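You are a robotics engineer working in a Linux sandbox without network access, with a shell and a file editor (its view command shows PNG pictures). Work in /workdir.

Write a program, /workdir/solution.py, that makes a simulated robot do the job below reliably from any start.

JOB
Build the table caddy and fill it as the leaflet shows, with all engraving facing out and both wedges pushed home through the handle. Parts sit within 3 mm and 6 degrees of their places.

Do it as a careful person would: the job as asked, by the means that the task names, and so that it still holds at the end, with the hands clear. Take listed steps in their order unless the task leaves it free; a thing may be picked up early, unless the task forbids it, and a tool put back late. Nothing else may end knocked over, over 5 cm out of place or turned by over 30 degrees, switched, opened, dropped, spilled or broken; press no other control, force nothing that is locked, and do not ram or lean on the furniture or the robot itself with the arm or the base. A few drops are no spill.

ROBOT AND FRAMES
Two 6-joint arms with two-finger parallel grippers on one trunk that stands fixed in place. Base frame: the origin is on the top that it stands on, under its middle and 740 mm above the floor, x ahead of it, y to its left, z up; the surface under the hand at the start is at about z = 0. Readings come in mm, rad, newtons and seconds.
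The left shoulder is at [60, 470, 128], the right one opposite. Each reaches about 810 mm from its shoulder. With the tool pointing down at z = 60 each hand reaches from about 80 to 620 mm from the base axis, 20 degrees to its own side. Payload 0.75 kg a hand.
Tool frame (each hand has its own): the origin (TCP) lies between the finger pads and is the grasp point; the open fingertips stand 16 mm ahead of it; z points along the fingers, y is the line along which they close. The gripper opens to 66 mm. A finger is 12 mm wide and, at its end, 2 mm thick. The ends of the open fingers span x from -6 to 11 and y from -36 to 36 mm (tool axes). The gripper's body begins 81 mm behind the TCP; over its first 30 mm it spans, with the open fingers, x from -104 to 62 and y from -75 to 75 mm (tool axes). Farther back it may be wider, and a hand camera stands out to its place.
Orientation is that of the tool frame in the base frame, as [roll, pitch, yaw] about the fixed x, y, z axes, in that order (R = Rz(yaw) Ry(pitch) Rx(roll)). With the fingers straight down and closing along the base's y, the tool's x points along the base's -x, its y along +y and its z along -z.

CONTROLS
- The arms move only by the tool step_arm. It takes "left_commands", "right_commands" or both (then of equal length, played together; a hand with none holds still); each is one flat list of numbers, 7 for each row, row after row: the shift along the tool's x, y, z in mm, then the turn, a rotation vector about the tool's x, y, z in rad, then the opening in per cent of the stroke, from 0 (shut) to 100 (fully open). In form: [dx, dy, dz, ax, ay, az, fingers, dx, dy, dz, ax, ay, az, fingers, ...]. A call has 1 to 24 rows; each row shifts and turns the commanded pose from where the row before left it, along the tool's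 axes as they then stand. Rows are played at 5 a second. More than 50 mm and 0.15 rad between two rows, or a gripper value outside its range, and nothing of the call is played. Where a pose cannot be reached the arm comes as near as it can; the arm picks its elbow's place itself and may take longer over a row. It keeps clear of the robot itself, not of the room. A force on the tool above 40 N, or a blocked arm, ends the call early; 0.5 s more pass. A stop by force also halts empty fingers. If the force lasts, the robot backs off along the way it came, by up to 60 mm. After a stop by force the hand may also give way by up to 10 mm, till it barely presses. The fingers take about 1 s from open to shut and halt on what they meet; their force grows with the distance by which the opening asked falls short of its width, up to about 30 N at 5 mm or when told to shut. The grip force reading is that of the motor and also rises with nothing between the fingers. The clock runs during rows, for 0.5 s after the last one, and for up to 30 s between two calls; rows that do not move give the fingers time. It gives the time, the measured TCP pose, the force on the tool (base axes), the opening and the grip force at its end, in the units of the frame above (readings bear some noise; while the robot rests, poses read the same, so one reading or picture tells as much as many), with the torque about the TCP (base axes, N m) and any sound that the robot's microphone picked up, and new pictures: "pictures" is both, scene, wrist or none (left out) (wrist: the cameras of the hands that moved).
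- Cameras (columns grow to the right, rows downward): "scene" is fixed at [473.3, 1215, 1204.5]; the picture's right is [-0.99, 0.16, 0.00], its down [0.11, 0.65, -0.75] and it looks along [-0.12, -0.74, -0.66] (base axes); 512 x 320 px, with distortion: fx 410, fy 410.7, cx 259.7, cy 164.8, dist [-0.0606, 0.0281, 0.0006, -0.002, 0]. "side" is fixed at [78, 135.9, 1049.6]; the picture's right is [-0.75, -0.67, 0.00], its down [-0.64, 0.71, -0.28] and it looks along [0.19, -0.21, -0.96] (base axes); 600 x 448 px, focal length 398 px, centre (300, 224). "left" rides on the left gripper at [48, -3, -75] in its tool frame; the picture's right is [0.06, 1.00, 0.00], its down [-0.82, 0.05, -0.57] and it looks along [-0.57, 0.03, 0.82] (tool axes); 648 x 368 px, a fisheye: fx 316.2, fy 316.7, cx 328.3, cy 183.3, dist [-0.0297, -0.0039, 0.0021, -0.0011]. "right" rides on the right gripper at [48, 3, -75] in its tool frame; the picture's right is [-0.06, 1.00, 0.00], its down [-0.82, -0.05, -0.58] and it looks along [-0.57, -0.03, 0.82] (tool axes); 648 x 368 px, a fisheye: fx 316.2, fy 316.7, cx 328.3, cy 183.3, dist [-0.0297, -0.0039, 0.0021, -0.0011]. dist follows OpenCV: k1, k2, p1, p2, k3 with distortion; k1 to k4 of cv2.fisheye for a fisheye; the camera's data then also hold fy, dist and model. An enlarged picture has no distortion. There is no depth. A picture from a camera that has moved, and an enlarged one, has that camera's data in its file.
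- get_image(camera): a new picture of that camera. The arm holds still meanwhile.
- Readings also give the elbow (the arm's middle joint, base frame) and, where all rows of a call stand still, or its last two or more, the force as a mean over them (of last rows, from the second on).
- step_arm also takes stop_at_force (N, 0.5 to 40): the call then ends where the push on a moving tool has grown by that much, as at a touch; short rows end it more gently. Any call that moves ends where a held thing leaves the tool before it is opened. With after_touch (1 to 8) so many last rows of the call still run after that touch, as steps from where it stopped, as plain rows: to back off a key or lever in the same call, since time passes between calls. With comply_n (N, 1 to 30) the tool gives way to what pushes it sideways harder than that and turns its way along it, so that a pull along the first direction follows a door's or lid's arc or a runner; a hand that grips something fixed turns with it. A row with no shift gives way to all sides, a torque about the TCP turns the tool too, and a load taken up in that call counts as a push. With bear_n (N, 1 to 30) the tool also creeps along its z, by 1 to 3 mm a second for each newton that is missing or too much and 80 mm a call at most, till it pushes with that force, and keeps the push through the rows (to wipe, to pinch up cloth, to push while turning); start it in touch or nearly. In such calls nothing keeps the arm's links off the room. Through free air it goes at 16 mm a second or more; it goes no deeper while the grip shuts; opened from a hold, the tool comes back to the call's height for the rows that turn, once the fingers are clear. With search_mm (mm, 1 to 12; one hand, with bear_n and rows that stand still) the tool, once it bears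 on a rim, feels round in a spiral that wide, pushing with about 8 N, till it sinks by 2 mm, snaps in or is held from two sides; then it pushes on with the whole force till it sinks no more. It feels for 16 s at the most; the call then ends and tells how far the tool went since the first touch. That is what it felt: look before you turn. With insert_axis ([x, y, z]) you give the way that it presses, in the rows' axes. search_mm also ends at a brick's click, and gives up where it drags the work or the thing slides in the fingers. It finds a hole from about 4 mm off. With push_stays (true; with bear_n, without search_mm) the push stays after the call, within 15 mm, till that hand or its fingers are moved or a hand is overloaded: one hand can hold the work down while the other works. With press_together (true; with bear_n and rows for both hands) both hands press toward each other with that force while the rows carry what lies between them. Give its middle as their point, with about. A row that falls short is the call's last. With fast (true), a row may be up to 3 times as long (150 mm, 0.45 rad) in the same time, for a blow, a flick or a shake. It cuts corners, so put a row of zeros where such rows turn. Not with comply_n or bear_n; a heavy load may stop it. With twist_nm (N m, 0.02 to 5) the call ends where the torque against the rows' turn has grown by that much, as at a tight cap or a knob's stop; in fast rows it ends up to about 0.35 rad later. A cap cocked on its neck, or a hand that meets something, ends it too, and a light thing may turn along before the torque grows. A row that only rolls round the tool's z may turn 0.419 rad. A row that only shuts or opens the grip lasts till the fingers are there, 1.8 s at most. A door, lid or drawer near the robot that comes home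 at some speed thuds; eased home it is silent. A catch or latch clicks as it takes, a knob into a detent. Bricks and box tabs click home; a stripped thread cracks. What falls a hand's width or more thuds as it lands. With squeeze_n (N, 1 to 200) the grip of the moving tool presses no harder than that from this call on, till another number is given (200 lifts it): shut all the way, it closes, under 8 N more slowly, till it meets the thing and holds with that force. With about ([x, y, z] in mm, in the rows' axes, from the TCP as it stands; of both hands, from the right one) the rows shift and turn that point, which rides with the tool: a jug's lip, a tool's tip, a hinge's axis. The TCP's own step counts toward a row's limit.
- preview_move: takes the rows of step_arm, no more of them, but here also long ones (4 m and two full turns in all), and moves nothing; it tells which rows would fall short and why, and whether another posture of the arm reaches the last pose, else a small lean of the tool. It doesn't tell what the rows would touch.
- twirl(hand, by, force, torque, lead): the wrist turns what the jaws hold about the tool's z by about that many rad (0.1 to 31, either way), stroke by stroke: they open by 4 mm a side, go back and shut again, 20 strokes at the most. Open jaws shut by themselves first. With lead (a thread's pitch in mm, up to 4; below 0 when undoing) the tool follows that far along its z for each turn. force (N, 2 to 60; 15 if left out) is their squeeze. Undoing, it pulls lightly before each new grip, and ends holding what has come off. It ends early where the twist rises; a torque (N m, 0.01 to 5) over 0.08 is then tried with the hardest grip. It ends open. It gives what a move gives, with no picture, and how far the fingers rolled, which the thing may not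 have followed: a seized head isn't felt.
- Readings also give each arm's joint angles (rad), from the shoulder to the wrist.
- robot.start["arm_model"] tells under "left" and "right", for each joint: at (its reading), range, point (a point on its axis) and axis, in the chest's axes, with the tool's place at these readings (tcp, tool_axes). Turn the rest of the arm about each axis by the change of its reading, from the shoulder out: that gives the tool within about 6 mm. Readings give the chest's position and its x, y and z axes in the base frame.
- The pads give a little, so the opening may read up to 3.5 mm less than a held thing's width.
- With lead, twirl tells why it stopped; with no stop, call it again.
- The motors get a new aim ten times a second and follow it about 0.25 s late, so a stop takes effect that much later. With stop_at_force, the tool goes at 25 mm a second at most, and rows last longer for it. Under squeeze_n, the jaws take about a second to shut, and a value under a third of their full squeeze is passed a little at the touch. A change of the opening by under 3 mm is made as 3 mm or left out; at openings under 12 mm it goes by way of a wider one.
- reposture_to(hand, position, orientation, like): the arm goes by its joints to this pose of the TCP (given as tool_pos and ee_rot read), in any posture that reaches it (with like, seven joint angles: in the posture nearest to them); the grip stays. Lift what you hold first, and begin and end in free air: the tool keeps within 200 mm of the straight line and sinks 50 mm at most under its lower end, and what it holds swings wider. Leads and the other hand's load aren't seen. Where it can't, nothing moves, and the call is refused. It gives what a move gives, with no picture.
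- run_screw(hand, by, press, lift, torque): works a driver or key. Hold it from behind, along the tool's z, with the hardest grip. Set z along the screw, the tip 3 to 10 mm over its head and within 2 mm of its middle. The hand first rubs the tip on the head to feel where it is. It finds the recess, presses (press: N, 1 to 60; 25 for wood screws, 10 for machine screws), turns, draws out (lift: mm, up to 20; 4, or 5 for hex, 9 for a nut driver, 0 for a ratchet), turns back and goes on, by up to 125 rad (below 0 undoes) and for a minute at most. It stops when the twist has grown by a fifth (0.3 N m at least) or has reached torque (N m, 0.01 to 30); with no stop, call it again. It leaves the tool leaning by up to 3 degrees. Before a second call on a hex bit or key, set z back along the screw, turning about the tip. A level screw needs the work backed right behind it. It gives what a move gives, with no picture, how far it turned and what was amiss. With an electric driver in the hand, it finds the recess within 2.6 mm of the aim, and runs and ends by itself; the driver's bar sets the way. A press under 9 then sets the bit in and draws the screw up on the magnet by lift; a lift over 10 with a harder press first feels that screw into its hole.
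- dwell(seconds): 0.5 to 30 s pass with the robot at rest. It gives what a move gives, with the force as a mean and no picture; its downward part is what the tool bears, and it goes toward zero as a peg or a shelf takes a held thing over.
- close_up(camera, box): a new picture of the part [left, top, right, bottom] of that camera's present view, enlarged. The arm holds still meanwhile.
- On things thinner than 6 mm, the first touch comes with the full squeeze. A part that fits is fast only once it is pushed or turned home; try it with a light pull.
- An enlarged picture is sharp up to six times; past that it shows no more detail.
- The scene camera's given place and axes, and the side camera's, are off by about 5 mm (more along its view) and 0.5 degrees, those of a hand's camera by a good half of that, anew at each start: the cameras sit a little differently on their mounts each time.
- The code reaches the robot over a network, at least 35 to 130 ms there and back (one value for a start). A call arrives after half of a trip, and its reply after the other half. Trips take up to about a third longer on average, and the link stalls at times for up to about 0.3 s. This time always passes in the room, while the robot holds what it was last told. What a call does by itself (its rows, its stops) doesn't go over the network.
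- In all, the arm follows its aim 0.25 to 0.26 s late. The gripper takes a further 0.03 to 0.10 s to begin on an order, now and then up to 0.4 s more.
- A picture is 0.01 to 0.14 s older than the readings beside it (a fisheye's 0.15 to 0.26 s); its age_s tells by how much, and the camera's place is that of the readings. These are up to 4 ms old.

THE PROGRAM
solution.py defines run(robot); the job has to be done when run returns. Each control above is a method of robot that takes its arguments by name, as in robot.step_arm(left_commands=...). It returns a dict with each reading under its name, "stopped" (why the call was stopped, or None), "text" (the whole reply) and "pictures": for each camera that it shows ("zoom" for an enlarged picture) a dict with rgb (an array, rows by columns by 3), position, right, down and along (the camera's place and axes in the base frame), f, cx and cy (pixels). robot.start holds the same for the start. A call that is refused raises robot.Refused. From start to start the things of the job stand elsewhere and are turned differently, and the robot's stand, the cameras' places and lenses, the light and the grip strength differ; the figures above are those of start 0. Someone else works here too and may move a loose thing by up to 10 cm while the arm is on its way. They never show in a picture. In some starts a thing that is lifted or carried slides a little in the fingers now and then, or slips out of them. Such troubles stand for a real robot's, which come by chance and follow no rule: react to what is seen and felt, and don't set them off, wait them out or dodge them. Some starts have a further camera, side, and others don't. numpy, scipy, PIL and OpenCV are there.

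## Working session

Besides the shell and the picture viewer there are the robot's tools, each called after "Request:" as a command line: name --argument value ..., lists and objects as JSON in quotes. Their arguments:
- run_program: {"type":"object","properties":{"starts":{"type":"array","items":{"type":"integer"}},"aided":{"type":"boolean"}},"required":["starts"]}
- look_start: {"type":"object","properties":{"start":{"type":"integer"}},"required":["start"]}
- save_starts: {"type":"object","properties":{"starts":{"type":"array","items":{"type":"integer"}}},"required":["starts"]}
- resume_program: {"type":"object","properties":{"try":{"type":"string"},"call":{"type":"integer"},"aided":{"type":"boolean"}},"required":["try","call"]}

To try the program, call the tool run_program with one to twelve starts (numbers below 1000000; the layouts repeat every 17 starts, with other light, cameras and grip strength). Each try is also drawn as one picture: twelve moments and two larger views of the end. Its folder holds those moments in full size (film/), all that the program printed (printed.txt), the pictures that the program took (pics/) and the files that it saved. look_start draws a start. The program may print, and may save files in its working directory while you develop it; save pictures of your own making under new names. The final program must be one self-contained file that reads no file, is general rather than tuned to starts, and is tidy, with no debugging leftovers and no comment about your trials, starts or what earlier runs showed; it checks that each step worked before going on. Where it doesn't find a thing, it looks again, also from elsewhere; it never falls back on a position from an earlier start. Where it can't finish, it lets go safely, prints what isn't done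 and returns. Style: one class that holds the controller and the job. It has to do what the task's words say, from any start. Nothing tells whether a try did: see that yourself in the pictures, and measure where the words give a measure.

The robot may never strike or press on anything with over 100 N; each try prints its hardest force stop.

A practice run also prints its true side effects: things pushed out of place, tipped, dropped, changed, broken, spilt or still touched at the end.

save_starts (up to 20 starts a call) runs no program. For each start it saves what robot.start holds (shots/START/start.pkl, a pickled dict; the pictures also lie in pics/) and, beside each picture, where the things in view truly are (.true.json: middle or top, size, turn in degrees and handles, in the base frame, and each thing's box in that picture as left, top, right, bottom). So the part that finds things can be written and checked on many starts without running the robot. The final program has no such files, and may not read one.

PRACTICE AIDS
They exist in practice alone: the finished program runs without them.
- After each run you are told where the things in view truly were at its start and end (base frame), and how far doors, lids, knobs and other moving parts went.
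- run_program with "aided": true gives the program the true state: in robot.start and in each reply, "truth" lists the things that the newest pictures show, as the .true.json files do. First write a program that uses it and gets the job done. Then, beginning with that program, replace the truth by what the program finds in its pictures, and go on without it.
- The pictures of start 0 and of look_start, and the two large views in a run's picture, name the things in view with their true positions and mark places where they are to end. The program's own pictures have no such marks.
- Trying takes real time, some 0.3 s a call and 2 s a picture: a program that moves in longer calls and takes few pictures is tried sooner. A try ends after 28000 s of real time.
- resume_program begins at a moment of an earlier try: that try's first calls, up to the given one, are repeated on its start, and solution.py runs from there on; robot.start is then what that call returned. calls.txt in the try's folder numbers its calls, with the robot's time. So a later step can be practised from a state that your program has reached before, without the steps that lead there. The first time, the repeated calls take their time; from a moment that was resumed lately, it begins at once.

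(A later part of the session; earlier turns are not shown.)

```bash
cd /workdir && ls && wc -l src/*.py && cat src/f_handling.py
```

```text
__pycache__
aid.py
ba.py
build.py
cal1.py
cal2.py
crop.py
dev.py
dev_all.py
dev_base.py
dev_drop.py
dev_plates.py
dev_res.py
dev_survey.py
dump.py
e1.py
e2.py
e3.py
e4.py
e5.py
ed.py
exp1.py
exp2.py
exp3.py
exp4.py
exp5.py
fake.py
fs.py
job.py
kin.py
lg.py
meas1.py
meas2.py
meas3.py
mont.py
multi.py
ortho.py
pics
plot.py
pv.py
raw.py
resid.py
runs
shots
slips.py
sm.py
solution.py
src
start0
stats.py
stats2.py
t.py
t1.py
t10.py
t11.py
t12.py
t13.py
t14.py
t2.py
t3.py
t4.py
t5.py
t6.py
t7.py
t8.py
t9.py
tab2.py
tools_cmp.py
tools_tab.py
v
vis.py
xlib.py
zoom.py
   247 src/a_geometry.py
   263 src/b2_models.py
   114 src/b_shapes.py
   187 src/c_pictures.py
   268 src/d_estimate.py
   270 src/e_motion.py
   330 src/f_handling.py
   247 src/g_finding.py
   215 src/h_job.py
     3 src/z_run.py
  2144 total
    # ------------------------------------------------------------ handling

    def near(self, name):
        """A thing, and the flat parts around it whose edges help to place it."""
        middle = self.where(name)[:3, 3]
        return [name] + [other for other, thing in self.things.items() if thing.shape and thing.shape.flat
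                         and np.linalg.norm(self.where(other)[:3, 3] - middle) < 200]

    def choose_grasp(self, hand, name, choices, here, goal, ignore=()):
        """The grasp, and the twin turn of the thing at its goal, that leave the most room at both ends.

        Either end may be None. Grasps like those that have just failed cost more. Gives the room less the cost,
        the grasp and the twin.
        """
        how, scene, known = HANDLING[name], self.obstacles(hand, [name, *ignore], False), {}

        def room(T, grasp, leaving):
            key = (leaving, *T.round(1).ravel())
            if key not in known:
                rise = 25 + how.gates[0].level if leaving else 38
                opening = min(grasp.width + 10, grasp.opening) if leaving else grasp.opening
                known[key] = 12
                for width, way in [(opening, shift(z=rise * share) @ T) for share in (0, 1, 0.5)] + [
                        (opening if leaving else STROKE, T @ shift(z=-grasp.clear - 25))]:
                    if known[key] > 2:
                        found = self.room_at(hand, way, empty_gripper(width), scene)
                        known[key] = min(known[key], found + grasp.brush)
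                q = arm_joints(hand, shift(z=rise) @ T)
                known[key] -= 0.1 * q[5] ** 2 + 30 * max(0.6 - q[2], 0)
            return known[key]

        best = (-np.inf, None, None)
        for grasp in sorted(choices, key=lambda grasp: grasp.cost):
            if 12 - grasp.cost <= best[0]:
                break
            first = 12 if here is None else room(here @ grasp.pose, grasp, False)
            cost = grasp.cost + 2 * sum(here is not None and span(T, here @ grasp.pose) < 45 for T in self.snags)
            for twin in how.twins if first > 2 else ():
                last = 12 if goal is None else room(goal @ inv(twin) @ grasp.pose, grasp, True)
                score = 0.9 * min(first, last) + 0.1 * max(first, last) - cost if last > 2 else -np.inf
                if score > best[0]:
                    best = (score, grasp, twin)
        return best

    def close_on(self, hand, name, grasp):
        """Comes to a thing along the fingers, looking on the way, and shuts them on it."""
        self.grasp[hand], tolerance = grasp, min(0.15 * (grasp.opening - grasp.width), 1.5)

        def look():
            self.unsettle(name, 0.1)
            self.look(hand, self.near(name), self.outline(name), True)
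            if name in self.missing:
                raise RuntimeError(f"the {name} isn't where it was")

        def hover():
            goal = self.where(name) @ grasp.pose
            return goal @ shift(z=-grasp.clear), -16 * goal[:3, 2], [(0, 0, TIP)]

        self.snags.append(self.where(name) @ grasp.pose)
        self.travel(hand, self.snags[-1] @ shift(z=-grasp.clear - 25), 3)
        look()
        self.grip(hand, grasp.opening)
        for _ in range(3):
            self.settle(hand, *hover(), tolerance)
            look()
            if self.miss(hand, *hover()) < 1.5 * tolerance:
                break
        self.slide(hand, self.where(name) @ grasp.pose @ shift(z=grasp.press), 8, 1)
        self.grip(hand, 0, squeeze_n=grasp.squeeze)
        if not self.holds(hand):
            self.let_go(hand)
            raise RuntimeError(f"the fingers missed the {name}")
        self.snags.clear()

    def holds(self, hand):
        grasp = self.grasp[hand]
        return -4 < self.reply[hand + "_opening"] - grasp.width < 2.5 + span(grasp.pose, grasp.held) / 10

    def let_go(self, hand):
        """Opens the fingers and draws them back."""
        grasp = self.grasp[hand]
        self.grip(hand, min(grasp.opening, grasp.width + 10))
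        self.adrift.add(hand)
        self.play(hand, [self.aim[hand] @ shift(z=-share * (grasp.clear + 28)) for share in np.arange(1, 7) / 6])
        self.open_wide(hand)

    def seize(self, hand, name, grasp, twin):
        """Shuts the fingers on a thing, which goes along with them from then on."""
        self.close_on(hand, name, grasp)
        self.source = self.where(name) @ twin
        off = gap(self.where(name) @ grasp.pose, self.where(hand)) * [1, 0, 1, 0, 1, 0]
        self.put(name, inv(grasp.held @ screw(off)) @ twin, np.zeros(6), hand)
        self.loosen(name, spread(0.3, 0.4, 0.3, 0.7, 0.3, 0.7), self.where(hand) @ shift(z=TIP - 5))
        self.unsettle(name, 0.5)

    def pick(self, hand, name, grasp, twin):
        """Lifts a thing out of its rest."""
        self.park(OTHER[hand])
        self.seize(hand, name, grasp, twin)
        self.slide(hand, shift(z=38) @ self.where(hand), 8)

    def meeting(self, name, choices):
        """One of some grasps, and a pose in the air for a held thing at which the other hand can take it so."""
        giver = self.things[name].parent
        taker, found, flat = OTHER[giver], [], SHAPES[name].flat
        body, held, scene = self.body(giver), self.relative(giver, name), self.obstacles(giver, other_arm=False)
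        turns = Rotation.from_quat(self.random.normal(size=(4000 if flat else 20000, 4))).as_matrix()
        turns = turns if flat else turns[turns[:, 2, 2] > 0.7]
        for R, grasp in zip(turns, itertools.cycle(choices)):
            T = pose(R, self.random.uniform((220, -120, 220), (400, 120, 340))) @ shift(*-SHAPES[name].middle)
            joints = [self.reach(hand, T @ tool) for hand, tool in (
                (giver, held), (taker, grasp.pose), (taker, grasp.pose @ shift(z=-grasp.clear - 35)))]
            if all(q is not None for q in joints):
                ease = min(np.min(joints - JOINT_LOW), np.min(JOINT_HIGH - joints), 0.5)
                found.append((grasp.cost / 20 - ease, len(found), grasp, T, joints))
        for _, _, grasp, T, joints in sorted(found):
            arm = gather(links(giver, joints[0]))
            both_arms = Record(planes=np.vstack([scene.planes, arm.planes]), points=scene.points)
            if self.clearance(giver, joints[0], body, scene) > 35 and all(
                    self.clearance(taker, q, empty_gripper(STROKE), both_arms) > 35 for q in joints[1:]):
                return grasp, T
        raise RuntimeError(f"the hands can't pass the {name}")

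    def hand_over(self, name, choices, goal=None):
        """Passes a held thing to the other hand, which takes it in one of some grasps."""
        giver = self.things[name].parent
        taker, (grasp, T) = OTHER[giver], self.meeting(name, [g for g in choices if apart(g, self.grasp[giver]) > 6])
        twin = np.eye(4) if goal is None else self.choose_grasp(taker, name, [grasp], None, goal)[2]
        self.travel(giver, self.tool_for(name, T), 3)
        self.unsettle(name)
        self.look(giver, [name], self.outline(name), True)
        way = T[:3, 3] - SHOULDER[taker] - 500 * Z
        along = T[:3, 2] * (T[:3, 2] @ way)
        sight = unit(along if SHAPES[name].flat else way - along)
        if self.watch(taker, self.outline(name), heading(sight), min(np.arccos(-sight[2]) / DEG, 75), 240, 0, [name]):
            self.look(taker, [name], self.outline(name), True)
        self.seize(taker, name, grasp, twin)
        self.unsettle(name, 0.5)
        self.let_go(giver)
        self.park(giver)

    def rescue(self, name, goal):
        """Takes a fallen thing as best it can, and passes it on till it is held as its goal asks."""
        how, here = HANDLING[name], self.where(name)
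        _, best, _ = self.choose_grasp(how.hand, name, how.grasps, None, goal)
        finals = [grasp for grasp in how.grasps if best and grasp.cost == best.cost
                  and self.choose_grasp(how.hand, name, [grasp], None, goal)[1]]
        helps = [grasp for grasp in how.rescues if any(apart(grasp, final) > 6 for final in finals)]
        options = []
        for hand, choices, cost in ((OTHER[how.hand], helps, 0), (how.hand, how.rescues, 3)):
            pinches = [grasp for grasp in choices if grasp.width == THICK] * 8
            choices = choices + [askew(grasp, self.random.uniform(-0.8, 0.8, 3) * [1, 0, 0.5]) for grasp in pinches]
            score, grasp, _ = self.choose_grasp(hand, name, choices, here, None)
            options.append((score - cost, hand, grasp))
        _, hand, grasp = max(options)
        if not (grasp and helps):
            raise RuntimeError(f"no room to take the {name}")
        self.pick(hand, name, grasp, np.eye(4))
        if hand == how.hand:
            self.hand_over(name, [grasp for grasp in helps if not grasp.press])
        self.hand_over(name, finals, goal)

    def tool_for(self, name, T):
        """The tool pose that puts a held thing at T."""
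        return T @ inv(self.relative(name, self.things[name].parent))

    def seat(self, name):
        """Where a part belongs, going by the part that guides it in."""
        host = HANDLING[name].host
        return self.where(host) @ inv(ON_BASE[host]) @ ON_BASE[name]

    def offset(self, name, T):
        """How far a thing's feet lie from where they would with the thing at T."""
        return apply(self.where(name), HANDLING[name].feet) - apply(T, HANDLING[name].feet)

    def focus(self, name):
        return np.vstack([apply(self.where("base"), corners(-106, 106, -66, 66, 0, WALL)), self.outline(name)])

    def observe(self, hand, name, rough=False):
        """Looks at a part and the caddy together. Tells whether the picture shows both."""
        for loose in (name, "base"):
            self.unsettle(loose, 0.05)
        if self.things[name].parent == OTHER[hand]:
            self.look(OTHER[hand], self.near("base") + [name], self.focus(name), rough)
        seen = self.look(hand, self.near("base") + [name], self.focus(name), rough)
        return name in seen and len(seen) > 1

    def inspect(self, hand, name):
        """Looks at a part and the caddy from the views that suit it."""
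        seen = False
        for bearing, tilt in HANDLING[name].views:
            points = np.vstack([apply(T, HANDLING[name].feet) for T in (self.where(name), self.seat(name))])
            points = np.vstack([points + step for step in corners(-15, 15, -15, 15, 10, 25)])
            if self.watch(hand, points, bearing, tilt, 320, ignore=[name, "base"]):
                seen |= self.observe(hand, name, not seen)
        return seen

    def enter(self, name, seat, gate, side, aside, look):
        """Gets a held thing into an opening, with the corner on one side leading.

        A tab has next to no play along its slot. So the plate is tilted till one corner leads, that corner is
        dipped in, and the plate is slid to the slot's end, where it drops.
        """
        hand, how = self.things[name].parent, HANDLING[name]
        low = gate.corner * [side, 1, 1]
        lean = shift(-side * gate.inset) @ shift(*low) @ turn("z", -side * gate.tilt) @ shift(*-low)
        onward, up, across = (seat(0)[:3, :3] @ axis for axis in (side * X, how.back, Z))

        def advanced(T, depth):
            if up[2] < 0.9:
                return shift(*-depth * up) @ T
            return self.dipped(hand, T, apply(self.relative(name, hand), low), depth)

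        def hover():
            entry = self.tool_for(name, shift(*0.3 * aside) @ seat(gate.level - 1) @ lean)
            above = advanced(entry, -4)
            foot, points = (apply(self.relative(name, hand), p) for p in (low, how.feet))
            return above, 18 * unit(apply(above, foot) - apply(entry, foot)) + 7 * aside, points

        def lead(axis):
            return (apply(self.where(name), low) - apply(seat(gate.level), low)) @ axis

        def dip(depth):
            self.play(hand, [advanced(self.aim[hand], depth * share) for share in (0.4, 0.7, 1)], 1)

        for _ in range(3):
            self.settle(hand, *hover(), 0.65, 6)
            look()
            if self.miss(hand, *hover()) < 0.85:
                break
        for _ in range(3):
            if lead(up) + gate.depth > 0.6:
                dip(lead(up) + gate.depth)
        for _ in range(6):
            if gate.tilt and side and lead(up) > -gate.drop and lead(onward) < gate.play:
                step = 3 * onward - np.clip(0.7 * lead(across), -1.5, 1.5) * across
                self.play(hand, [shift(*step * share) @ self.aim[hand] for share in (0.5, 1)])
        if lead(up) > -gate.drop:
            dip(5)
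        look(True)
        return lead(up) < -np.clip(gate.depth + 0.4, 1.8, 3)

    def short_of(self, name, T):
        """How much further in a thing has to go to be at T."""
        return (self.offset(name, T) @ T[:3, :3] @ HANDLING[name].back).max()

    def sink(self, name, seat, level, look):
        """Moves on a thing that has entered its opening, and tells whether it got to a level."""
        for push in (1, 3):
            free = self.ease(self.things[name].parent, self.tool_for(name, seat(level - push)))
            look(True)
            if not free or self.short_of(name, seat(level)) < (2.5 if level else 1.5):
                break
        off = self.offset(name, seat(level)) @ seat(level)[:3, :3]
        return self.short_of(name, seat(level)) < 4.5 and np.abs(np.cross(off, HANDLING[name].back)).max() < 7

    def lower(self, name, place, gates, aside, look, stray=0.0):
        """Brings a held thing through its openings to its place, and tells whether it got there."""
        hand, back = self.things[name].parent, HANDLING[name].back

        def seat(level):
            return place() @ shift(*level * back)

        def passes(gate, side, end):
            off = shift(*np.cross(back, self.random.normal(size=3)) * stray)
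            levels = [gate.level - 6] * (gate.level > end + 12) + [end]
            return (self.enter(name, lambda level: seat(level) @ off, gate, side, aside, look)
                    and all(self.sink(name, seat, level, look) for level in levels))

        inner = 1 if place()[:3, 0] @ (SHOULDER[hand] - place()[:3, 3]) > 0 else -1
        return all(any(passes(gate, inner * side, end) for side in gate.sides)
                   for gate, end in zip(gates, [below.level + 8 for below in gates[1:]] + [0]))

    def set_in(self, name, entered=False):
        """Puts a held part into the caddy. If it won't go, it is drawn out, seen afresh, and aimed a little off.

        A part that has entered already is set straight and moved on from there.
        """
        hand, how = self.things[name].parent, HANDLING[name]
        aside = self.seat(name)[:3, :3] @ how.aside

        def look(touched=False):
            for loose in (name, "base") if touched else ():
                self.unsettle(loose, 0.35)
            self.observe(OTHER[hand], name, touched)

        def seat(level):
            return self.seat(name) @ shift(*level * how.back)

        def above():
            return self.tool_for(name, shift(*15 * aside * (how.gates[0].level < WALL)) @ seat(how.gates[0].level + 25))

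        if not entered:
            self.travel(hand, above())
        for stray in (None,) * entered + (0, 0.4, 0.8):
            if not self.inspect(OTHER[hand], name):
                raise RuntimeError(f"the {name} isn't seen over the caddy")
            if (all(self.sink(name, seat, level, look) for level in (self.short_of(name, seat(0)), 0)) if stray is None
                    else self.lower(name, lambda: self.seat(name), how.gates, aside, look, stray)):
                return self.leave(name, "base")
            self.slide(hand, above(), 6)
            self.unsettle(name, 0.5)
            self.unsettle("base", 0.5)
        raise RuntimeError(f"the {name} doesn't go in")

    def leave(self, name, parent):
        """Lets go of a thing where it now rests."""
        hand = self.things[name].parent
        self.put(name, self.relative(name, parent), np.zeros(6), parent)
        self.unsettle(name)
        self.let_go(hand)

    def set_down(self, name, T, parent=None):
        """Stands a held thing on the table or in a rack, at a pose in that frame."""
        hand = self.things[name].parent

        def place():
            return self.where(parent) @ T if parent else T

        for stray in (0, 1, 1.5):
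            self.travel(hand, self.tool_for(name, shift(z=40) @ place()))
            self.unsettle(name, 0.5)
            self.look(hand, self.near(name), self.outline(name), True)
            if self.lower(name, place, [gate(16, sides=(0, 0))], np.zeros(3), lambda *_: None, stray):
                doubt = spread(2, 0.5, 0.6, 1.5, 0.3, 0.3) if parent else spread(2, 2, 0.3, 0.1, 0.1, 0)
                self.put(name, T, doubt, parent)
                return self.let_go(hand)
            self.slide(hand, shift(z=25) @ self.where(hand), 6)
        raise RuntimeError(f"the {name} can't be set down")
```

```bash
cd /workdir && cat src/g_finding.py src/h_job.py src/z_run.py
```

```text
    # ------------------------------------------------------------ finding

    def visit(self, points, tilt, distance, swing=0.0, roll=0.0, ignore=(), hand=None):
        """Brings a camera to view some points from its shoulder's side, or swung from there. Gives its hand."""
        middle = points.mean(0)
        hand = hand or HANDS[int(middle[1] < 60)]
        self.park(OTHER[hand])
        outward, ahead = ((p - SHOULDER[hand]) * [1, 1, 0] for p in (middle, PARKED[hand][:3, 3]))
        far, short = np.linalg.norm(outward), distance * np.sin(tilt * DEG)
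        needed = np.arccos(np.clip((far ** 2 + short ** 2 - 230 ** 2) / (2 * far * short), -1, 1)) / DEG
        bearing = heading(outward) + swing + np.copysign(needed, np.cross(ahead, outward)[2]) * (swing == 0)
        return hand if self.watch(hand, points, bearing, tilt, distance, roll, ignore) else None

    def scan(self, place, hand=None, swing=0.0):
        """Takes a picture of the table around a place, to search in."""
        hand = self.visit(np.array([[*place, 0.0]]), 20 + abs(swing) / 3, 350, swing, ignore=list(self.things), hand=hand)
        if hand:
            view, own = self.snap(hand), self.arm(hand)
            shown = self.visible_edges(view, self.match(view, ["base", "deck", *IN_RACK], True), self.state)
            known = np.vstack([np.zeros(3), *(apply(self.where(name), edges[0]) for name, edges in shown.items())])
            arms = gather(own[:2] + own[3:] + self.arm(OTHER[hand])).planes
            self.scans.append(make_scan(view, self.where(hand + " camera"), arms, known))

    def scan_more(self, last):
        """Scans where a thing was last, from a new side, or else where the table has been seen least."""
        if last is not None:
            place = last[:2] + self.random.normal(size=2) * 6 * len(self.scans)
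            return self.scan(place, HANDS[self.random.integers(2)], self.random.uniform(-50, 50))
        seen = np.vstack([np.zeros(3), *(scan.ends[scan.free] for scan in self.scans)])
        counts, xs, ys = np.histogram2d(seen[:, 0], seen[:, 1], (range(110, 660, 60), range(-640, 330, 60)))
        x, y = np.unravel_index(np.argmin((counts + 1) * self.random.uniform(1, 3, counts.shape)), counts.shape)
        self.scan((xs[x] + 30, ys[y] + 30))

    def by_outline(self, name, shape):
        """A way to score poses of a plate by the edges in the last scans."""
        screens = gather(self.scene([name])).planes
        sights = [(scan, edge_distances(scan.sectors), free_depths(scan, screens)) for scan in self.scans[-8:]]

        def score(R, middles, step):
            gains = sum(outline_gains(shape, R, middles, *sight, 2 + step) for sight in sights) / len(sights)
            return 2 * gains.min(1) + gains.max(1)

        return score

    def by_colour(self, name, unlike=()):
        """A way to score poses of a thing by its colour. It isn't seen against known things, but for unlike ones."""
        shape, own = SHAPES[name], [name, *self.carried(name)]
        screens, masks = (gather(self.scene(ignore)).planes for ignore in (own, [*own, *unlike]))
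        sights = [(scan, evidence(scan, COLOURS.get(name, WOOD), masks), free_depths(scan, screens))
                  for scan in self.scans]
        return lambda R, middles, _: likeness(shape, R, middles - R @ shape.middle, sights)

    def refine(self, shape, score, R, middles, freedom, wrong=()):
        """Improves on guesses at a thing's turn and middle, but for wrong places. Gives the best score and pose."""
        for step in (12, 9, 7, 5, 4, 3, 2, 1.5, 1, 0.5):
            scores = score(R, middles, step)
            for place in wrong:
                scores[np.linalg.norm(middles - place, axis=1) < (15 if shape.flat else 30)] = -1
            best = np.argsort(-scores)[:int(20 * step)]
            moves = self.random.normal(size=(20 * len(best), 6)) * step * freedom
            moves *= self.random.uniform(size=(len(moves), 1)) * (np.arange(len(moves)) >= len(best))[:, None]
            R = np.tile(R[best], (20, 1, 1)) @ Rotation.from_rotvec(moves[:, 3:]).as_matrix()
            middles = np.tile(middles[best], (20, 1)) + moves[:, :3]
        return scores.max(), pose(R[0], middles[0]) @ shift(*-shape.middle)

    def search_fallen(self, name, last, wrong):
        """Searches for a thing around its last pose, however it may lie or lean."""
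        shape, count, noise, uniform = SHAPES[name], 16000, self.random.standard_t, self.random.uniform
        if shape.flat:
            score, headings = self.by_outline(name, shape), heading(last[:3, 0]) + 20 * noise(1.5, count)
            tilts = np.clip(uniform(-40, 220, count), 0, 180)
        else:
            score, headings = self.by_colour(name, ["racks", "base", "deck", *IN_RACK]), uniform(0, 360, count)
            tilts = np.clip(uniform(-30, 150, count), 0, 90)
        R = Rotation.from_euler("ZXZ", np.c_[headings, tilts + 3 * noise(3, count), 3 * noise(1, count)], True).as_matrix()
        middles = (apply(last, shape.middle) + 45 * noise(4, (count, 3))) * [1, 1, 0]
        probes = np.vstack([shape.points[::4], shape.covered]) - shape.middle
        middles[:, 2] = shape.thick / 2 * np.abs(R[:, 2, 2]) + rest_heights(
            gather(self.scene([name])).planes, probes @ R.transpose(0, 2, 1) + middles[:, None])
        best, T = self.refine(shape, score, R, middles, spread(1, 1, 0.7, 1.2, 0.6, 0.6), wrong)
        return best, T @ FLIP[0] if name == "deck" and T[2, 2] < 0 else T

    def search(self, name, wrong):
        """Searches for a thing that rests on the table, but for wrong places. Gives the best score and pose."""
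        shape, screens = SHAPES[name], gather(self.scene([name, *self.carried(name)])).planes
        swing, count = np.pi if name in HANDLING else 0.4, 20000 if name in CONDIMENTS else 6000
        score, results = self.by_colour(name), []
        for stance in stances(name):
            places = self.random.uniform((20, -720, -swing), (700, 420, swing), (count, 3))
            for step in (20, 12, 8, 5, 3, 2, 1):
                R = Rotation.from_rotvec(places[:, 2:] * Z).as_matrix()
                scores = score(R @ stance[:3, :3], R @ apply(stance, shape.middle) + places * [1, 1, 0], step)
                if shape.profile:
                    scores *= (distances(screens, places * [1, 1, 0] + 22 * Z) > 2) * (0.75 + stance[2, 2] / 4)
                for place in wrong:
                    scores[np.linalg.norm(places[:, :2] - place[:2], axis=1) < 30] = 0
                elite = places[np.argsort(-scores)[:5 * step]]
                places = np.vstack([elite, np.repeat(elite, 30, 0)])
                places[len(elite):] += self.random.normal(size=(30 * len(elite), 3)) * step * [1, 1, 0.01]
            results.append((scores.max(), shift(*elite[0, :2]) @ turn("z", elite[0, 2] / DEG) @ stance))
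        return max(results, key=lambda result: result[0])

    def suppose(self, name, T):
        """Takes a thing to rest at about the pose that a search gave."""
        self.put(name, T, np.zeros(6))
        doubt = spread(8, 8, 4, 6, 6, 5) if name in self.unsteady else spread(8, 8, 0.3, 0.1, 0.1, 3)
        self.loosen(name, doubt * (0.4 if name in IN_RACK else 1), shift(*apply(T, SHAPES[name].middle)))

    def forget(self, name, last=np.eye(4)):
        """Takes a thing out of the scene until it is found. It is kept far below its last pose."""
        self.put(name, pose(last[:3, :3], (*last[:2, 3], -5000)), np.zeros(6))

    def study(self, name, swing, hand=None):
        """A close picture of a thing: from above if it lies, and from aslant if it stands."""
        names, lying = [name, *self.carried(name)], SHAPES[name].flat == (abs(self.where(name)[2, 2]) > 0.5)
        points = self.outline(*names)
        hand = self.visit(points, 18 if lying else 42, 285, swing, ignore=names, hand=hand)
        return hand and self.snap(hand, np.vstack([points + step for step in corners(-15, 15, -15, 15, 0, 0)]))

    def confirm(self, name, T, hand=None):
        """Looks closely at where a search has a thing. Tells whether it is there, either way round."""
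        middle, names, shares = apply(T, SHAPES[name].middle), [name, *self.carried(name)], []
        choices = sorted([T, shift(*middle) @ turn("z", 180) @ shift(*-middle) @ T], key=lambda T: T[0, 0])
        self.suppose(name, T)
        view = self.study(name, 0, hand)
        for choice in choices if view else ():
            self.suppose(name, choice)
            fit = self.fit(view, names, True)
            shares.append(fit.found / max(sum(fit.count.values()), len(self.outline(name)) / 4, 75))
        if max(shares, default=0) < 0.6:
            return False
        self.suppose(name, choices[int(shares[1] > shares[0] + 0.03)])
        return bool(self.match(view, names, True))

    def confirm_fallen(self, name, T):
        """Looks from three sides at where a search has a thing that may lie anyhow."""
        self.suppose(name, T)
        return (SHAPES[name].flat or self.confirm(name, T)) and sum(self.check(name, s) for s in (35, 0, -35)) > 1

    def find(self, name, confirm, last=None):
        """Searches for a thing and makes sure of it. As long as it isn't found, more of the table is scanned."""
        shape, wrong, fallen = SHAPES[name], [], last is not None and name in self.unsteady
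        for _ in range(12):
            results = [self.search_fallen(name, last, wrong)] if fallen else []
            if not (fallen and shape.flat):
                results = [(0.7 * score, T) for score, T in results] + [self.search(name, wrong)]
            score, T = max(results, key=lambda result: result[0])
            if score > 0.1:
                if confirm(name, T):
                    return
                wrong = wrong[-4:] + [apply(T, shape.middle)]
            self.forget(name, T if last is None else last)
            for near in (last is not None, fallen and shape.flat):
                self.scan_more(apply(last, shape.middle) if near else None)
        raise RuntimeError(f"the {name} isn't found")

    def face(self, view, name):
        """Turns a plate's model round if the side in view shows that the engraving is on the other."""
        half, bottom, top = ENGRAVED[name]
        T = inv(self.where(view.hand + " camera")) @ self.where(name)
        front = inv(T)[2, 3] > 0
        grid = np.stack(np.meshgrid(np.arange(-half, half, 0.5), np.arange(bottom, top, 0.5),
                                    THICK * (front - 0.5)), -1)[:, :, 0]
        patch = sample(view.rgb, project(view, apply(T, grid))).mean(2).astype(np.uint8)
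        ink = np.mean(patch < 0.8 * cv2.dilate(cv2.medianBlur(patch, 5), np.ones((13, 13))))
        if (ink > 0.17) != front and abs(unit(T[:3, 3]) @ T[:3, 2]) > 0.3:
            self.put(name, self.things[name].pose @ screw(self.state[self.slots[name]]) @ FLIP[0],
                     spread(0.5, 0.5, 0.5, 1, 0.3, 0.3), self.things[name].parent)
        return ink

    def check(self, name, swing):
        """Looks again at a thing where it should be, and tells whether it is there."""
        self.unsettle(name)
        names, view = {name, *self.carried(name)}, self.study(name, swing, HANDLING[name].hand)
        view = view or self.study(name, swing, OTHER[HANDLING[name].hand])
        shares = self.match(view, self.near(name), True) if view else {}
        if sum(shares.get(part, 0) > 0.68 for part in names) <= len(self.missing & names):
            return False
        if name in ENGRAVED:
            self.face(view, name)
        return True

    def locate(self, name):
        """Makes sure where a thing is: where it was last, or else wherever a new search finds it."""
        last = self.where(name)
        if last[2, 3] < -100 or not any(self.check(name, swing) for swing in ((30, 55) if name in IN_RACK else (0, 40))):
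            self.scans, self.unsteady = [], self.unsteady | {name} - {"base"}
            self.forget(name, last)
            for hand, swing in itertools.product(HANDS, (-35, 35)):
                self.scan(apply(last, SHAPES[name].middle)[:2], hand, swing)
            self.find(name, self.confirm if name == "base" else self.confirm_fallen, last)

    def confirm_racks(self, name, T):
        """Looks for the plates in the main rack."""
        self.suppose(name, T)
        for part, slot in IN_RACK.items():
            self.put(part, slot, spread(1.5, 0.3, 0.6, 1.5, 0.3, 0.2), name)
        plates, seen = list(IN_RACK)[:5], set()
        for swing in (-25, 30):
            if self.visit(self.outline(*plates), 35, 330, swing, ignore=[name, *plates], hand="left"):
                seen.update(self.look("left", plates, self.outline(*plates), True))
        return len(seen) > 3

    def confirm_leaflet(self, name, T):
        """Settles the leaflet's place by the edges of its front."""
        front = T @ ON_LEAFLET
        middles = front[:3, 3] + self.random.normal(size=(1000, 3)) * [10, 50, 0]
        _, front = self.refine(SHEET, self.by_outline(name, SHEET), np.tile(front[:3, :3], (1000, 1, 1)), middles,
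                               spread(1, 1, 0, 0, 0.3, 0.1))
        T = front @ inv(ON_LEAFLET)
        self.put(name, shift(*T[:2, 3]) @ turn("z", heading(T[:3, 0])), np.zeros(6))
        return True

    def calibrate(self, hand):
        """Looks at the base from several sides, which shows how the arm's joints differ from their readings."""
        self.scans, seen = [], 0
        for tilt, distance, swing, roll in [(15, 300, 0, 0), (25, 280, 0, 70), (25, 280, 0, -70), (48, 320, 20, 0)]:
            if "base" in self.things:
                points = self.outline("base")
                seen += bool(self.visit(points, tilt, distance, swing, roll, ["base"], hand)
                             and self.look(hand, ["base"], points, True))
            if not seen:
                for place in SCANS["base"]:
                    self.scan(place, hand)
                self.find("base", lambda name, T: self.confirm(name, T, hand))
                seen = 1

    def survey(self):
        """Finds everything on the table, while the hands keep out of what hasn't been seen."""
        for hand in HANDS:
            self.park(hand)
        for hand in HANDS[::-1]:
            self.calibrate(hand)
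        self.scans = []
        for place in SCANS["left"]:
            self.scan(place, "left")
        self.find("racks", self.confirm_racks)
        self.put("walls", np.eye(4), np.zeros(6), "racks")
        del self.unexplored["side"]
        for place in SCANS["right"]:
            self.scan(place, "right")
        self.find("leaflet", self.confirm_leaflet)
        del self.unexplored["back"]
        for name in ("deck", *CONDIMENTS[::-1]):
            self.find(name, self.confirm)
        del self.unexplored["table"]

    # ------------------------------------------------------------ the job

    def loose_condiments(self):
        return [name for name in CONDIMENTS if self.things[name].parent is None]

    def in_the_way(self, parts, margin):
        """The loose condiments that stand near some (pose, solids) pairs."""
        planes = np.vstack([placed(*part) for part in parts])
        return [name for name in self.loose_condiments() if distances(planes, self.outline(name)).min() < margin]

    def free_spots(self, name):
        """Places on the table to stand a condiment, away from the work, the roomiest first."""
        spots = lattice(range(160, 560, 20), range(-560, -200, 20), [6])
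        far = np.linalg.norm((spots - SHOULDER[HANDLING[name].hand])[:, :2], axis=1)
        room = np.minimum(distances(gather(self.scene([name])).planes, spots), 100)
        for T in (SITE, self.where("base")):
            room = np.minimum(room, np.linalg.norm(spots - T[:3, 3], axis=1) - 190)
        room -= np.abs(far - 380) / 12
        return [shift(*spot[:2]) for spot in spots[np.argsort(-room)[:40:8]]]

    def fetch(self, name, goals, depth=0):
        """Takes a thing in a grasp that suits one of some goals, after making room for that. Gives the goal, if any."""
        how = HANDLING[name]
        for goal in goals:
            task = how.hand, name, how.grasps, self.where(name), goal
            score, grasp, twin = self.choose_grasp(*task)
            others = [other for other in self.loose_condiments() if other != name]
            if score < 5 and others and depth < 2:
                best, ideal, _ = self.choose_grasp(*task, others)
                if ideal and (best > max(score + 2, 0) or not grasp):
                    T = self.where(name) @ ideal.pose
                    ways = [T, shift(z=38) @ T, T @ shift(z=-ideal.clear - 25)]
                    for other in self.in_the_way([part for way in ways for part in gripper(way, STROKE)], 10):
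                        if other != name:
                            self.put_aside(other, depth + 1)
                    score, grasp, twin = self.choose_grasp(*task)
            if grasp:
                self.pick(how.hand, name, grasp, twin)
                return goal
        return None

    def persist(self, name, step):
        """Finds a thing and does a step with it until that has worked, and clears up after each mishap."""
        trouble = f"the {name} isn't in its place"
        while self.tries[name] < 12:
            self.tries[name] += 1
            try:
                self.locate(name)
                if step():
                    return
            except (RuntimeError, self.robot.Refused) as error:
                trouble = error
                self.recover()
        raise RuntimeError(trouble)

    def put_aside(self, name, depth=0):
        """Stands a condiment where it is out of the way."""
        def step():
            spots = self.free_spots(name)
            spot = self.fetch(name, spots, depth)
            if spot is None:
                self.rescue(name, spots[0])
            self.set_down(name, spots[0] if spot is None else spot)
            return self.check(name, 0)

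        self.persist(name, step)

    def rack_plaque(self):
        """Stands the plaque in a slot that has come free, since it is in the way of the hand that takes the wedges."""
        def step():
            if self.fetch("plaque", [self.where("racks") @ SPARE_SLOT]) is None:
                self.rescue("plaque", self.where("racks") @ SPARE_SLOT)
            self.travel("left", self.tool_for("plaque", shift(z=60) @ self.seat("plaque") @ shift(y=WALL)))
            self.inspect("right", "plaque")
            self.set_down("plaque", SPARE_SLOT, "racks")
            return True

        self.persist("plaque", step)

    def lose(self, name):
        """Takes a thing that has left the fingers to be in a rest that it was close over, or else to have fallen."""
        way = HANDLING[name].gates[0].level / 2 * HANDLING[name].back
        if span(self.relative(name, "base"), ON_BASE[name] @ shift(*way)) < np.linalg.norm(way) + 25:
            self.put(name, ON_BASE[name] @ shift(*way / 2), spread(*np.abs(way) * 0.7 + 1, 2, 2, 2), "base")
        elif span(self.where(name), shift(z=20) @ self.source) < 40:
            self.suppose(name, self.source)
        else:
            self.forget(name, self.where(name))

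    def recover(self):
        """Frees both hands. What is still held goes back to a rest, and what has fallen has to be found again."""
        for hand in HANDS:
            for name in self.carried(hand):
                if not self.holds(hand):
                    self.lose(name)
        for hand in HANDS:
            if self.opening[hand] == 0 and not self.carried(hand):
                self.realign(hand)
                self.let_go(hand)
            elif self.clearance(hand, self.true_joints(hand), self.body(hand), self.obstacles(hand)) < MARGIN / 2:
                self.realign(hand)
                self.slide(hand, self.where(hand) @ shift(z=-30), 6)
        for name in self.carried("left") + self.carried("right"):
            self.put_back(name)

    def put_back(self, name):
        """Stands a held thing on the table or in its rack. If it is held awkwardly, it is laid down where there is room."""
        hand = self.things[name].parent
        self.park(OTHER[hand])
        body, scene = self.body(hand), self.obstacles(hand)
        if name in CONDIMENTS:
            spots = [spot @ spin for spot in self.free_spots(name) for spin in HANDLING[name].twins]
            return self.set_down(name, max(spots, key=lambda T: min(self.room_at(
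                hand, self.tool_for(name, shift(z=40) @ T), body, scene), 25)))
        if name in IN_RACK and any(self.grasp[hand] is grasp for grasp in HANDLING[name].grasps):
            return self.set_down(name, SPARE_SLOT if name == "plaque" else IN_RACK[name], "racks")
        spots = lattice(range(150, 520, 40), range(-450, 250, 40), [body.points[:, 2].max() + 40])
        above = max((shift(*spot) @ turn("z", self.random.uniform(-180, 180)) @ DOWN for spot in spots),
                    key=lambda T: self.room_at(hand, shift(z=-15) @ T, body, scene) - abs(T[1, 3]) / 100)
        self.travel(hand, above)
        self.ease(hand, shift(z=-42) @ above)
        self.forget(name, self.where(name))
        self.let_go(hand)

    def base_way(self):
        """Poses along which the base can slide and turn to its site, one way round or the other."""
        start, planes = self.where("base"), gather(self.scene(["base", *CONDIMENTS])).planes
        angle = (heading(SITE[:3, 0]) - heading(start[:3, 0]) + 90) % 180 - 90
        shares, ways = np.linspace(0, 1, 13), []
        for k in range(150):
            bulge, pace = self.random.normal(size=3) * [k / 3, k / 3, 0], np.exp(self.random.normal() * k / 150)
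            total = angle - np.copysign(180, angle) * (k % 2) * (abs(angle) > 70)
            way = [shift(*s * (SITE - start)[:3, 3] + 4 * s * (1 - s) * bulge) @ start @ turn("z", total * s ** pace)
                   for s in shares]
            rubs = [max(12 - distances(planes, apply(T, BASE.points[::3])).min(), 0) for T in way]
            ways.append((sum(rubs) + k / 30, k, way))
        return min(ways)[2]

    def slide_base(self):
        """Slides the base to where both arms reach all of it, and tells whether it is there."""
        if abs(gap(self.where("base"), SITE)[5]) > np.pi / 2:
            self.put("base", self.where("base") @ turn("z", 180), spread(0.5, 0.5, 0.3, 0.1, 0.1, 0.2))
        way, hand = self.base_way(), HANDLING["base"].hand
        scene = self.obstacles(hand, ["base", *CONDIMENTS], False)
        rooms = [min(self.room_at(hand, T @ grasp.pose @ shift(z=-back), empty_gripper(grasp.opening), scene)
                     for T in way for back in (8, 34)) for grasp in BASE_GRASPS]
        grasp = BASE_GRASPS[np.argmax(rooms)]
        swept = [part for T in way for part in [(T, BASE.solids), *gripper(T @ grasp.pose, STROKE)]]
        for name in self.in_the_way(swept + [(SITE, [WORK_SPACE])], 20):
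            self.put_aside(name)
        if span(self.where("base"), SITE) < 18:
            return True
        if max(rooms) < 0:
            raise RuntimeError("no room to slide the base")
        self.park(OTHER[hand])
        self.close_on(hand, "base", grasp)
        hold = self.relative(hand, "base")
        self.slide(hand, shift(z=4) @ self.where(hand), 4)
        self.play(hand, [arm_frames(hand, self.trimmed(hand, shift(z=4) @ T @ hold))[-1] for T in way[1:]], 2)
        self.play(hand, [blend(self.aim[hand], shift(z=3) @ self.read[hand], 0.7)], 1)
        T = self.where(hand) @ inv(hold)
        self.suppose("base", shift(*T[:2, 3], SITE[2, 3]) @ turn("z", heading(T[:3, 0])))
        self.let_go(hand)
        return False

    def at_home(self, name):
        """Looks at a part that has been let go, and tells whether it sits in its place."""
        seen = self.inspect(OTHER[HANDLING[name].hand], name)
        T, back = ON_BASE[name], HANDLING[name].back
        error = inv(T) @ self.relative(name, "base")
        feet = apply(error, HANDLING[name].feet) - HANDLING[name].feet
        up = Z if name in (*CONDIMENTS, "deck") else Y
        return (seen and (feet @ back).max() < (4 if name in CONDIMENTS else 1.8) and np.abs(feet).max() < 4.5
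                and up @ error[:3, :3] @ up > np.cos(8 * DEG))

    def install(self, name):
        """Brings a part to its place in the caddy."""
        how = HANDLING[name]

        def step():
            entered = self.things[name].parent == "base" and span(self.relative(name, "base"), ON_BASE[name]) < 140
            if entered and self.at_home(name):
                return True
            self.locate("base")
            _, grasp, twin = self.choose_grasp(how.hand, name, how.grasps * entered, self.where(name), None)
            if grasp:
                self.park(OTHER[how.hand])
                self.seize(how.hand, name, grasp, twin)
            elif self.fetch(name, [self.seat(name)]) is None:
                if name in CONDIMENTS:
                    return self.put_aside(name)
                self.rescue(name, self.seat(name))
            self.set_in(name, bool(grasp))
            return self.at_home(name)

        self.persist(name, step)

    def do_job(self):
        """Builds and fills the caddy in the leaflet's order."""
        left = list(ORDER)
        try:
            self.survey()
            self.persist("base", self.slide_base)
            while left:
                if left[0] == WEDGES[0]:
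                    self.rack_plaque()
                self.install(left[0])
                del left[0]
        except (RuntimeError, self.robot.Refused) as trouble:
            print(f"Stopped, since {trouble}. Not in place: {', '.join(left)}.")
        for step in (self.recover, lambda: self.park("left"), lambda: self.park("right")):
            try:
                step()
            except (RuntimeError, self.robot.Refused) as trouble:
                print(f"The hands aren't clear, since {trouble}.")

def run(robot):
    CaddyJob(robot).do_job()
```

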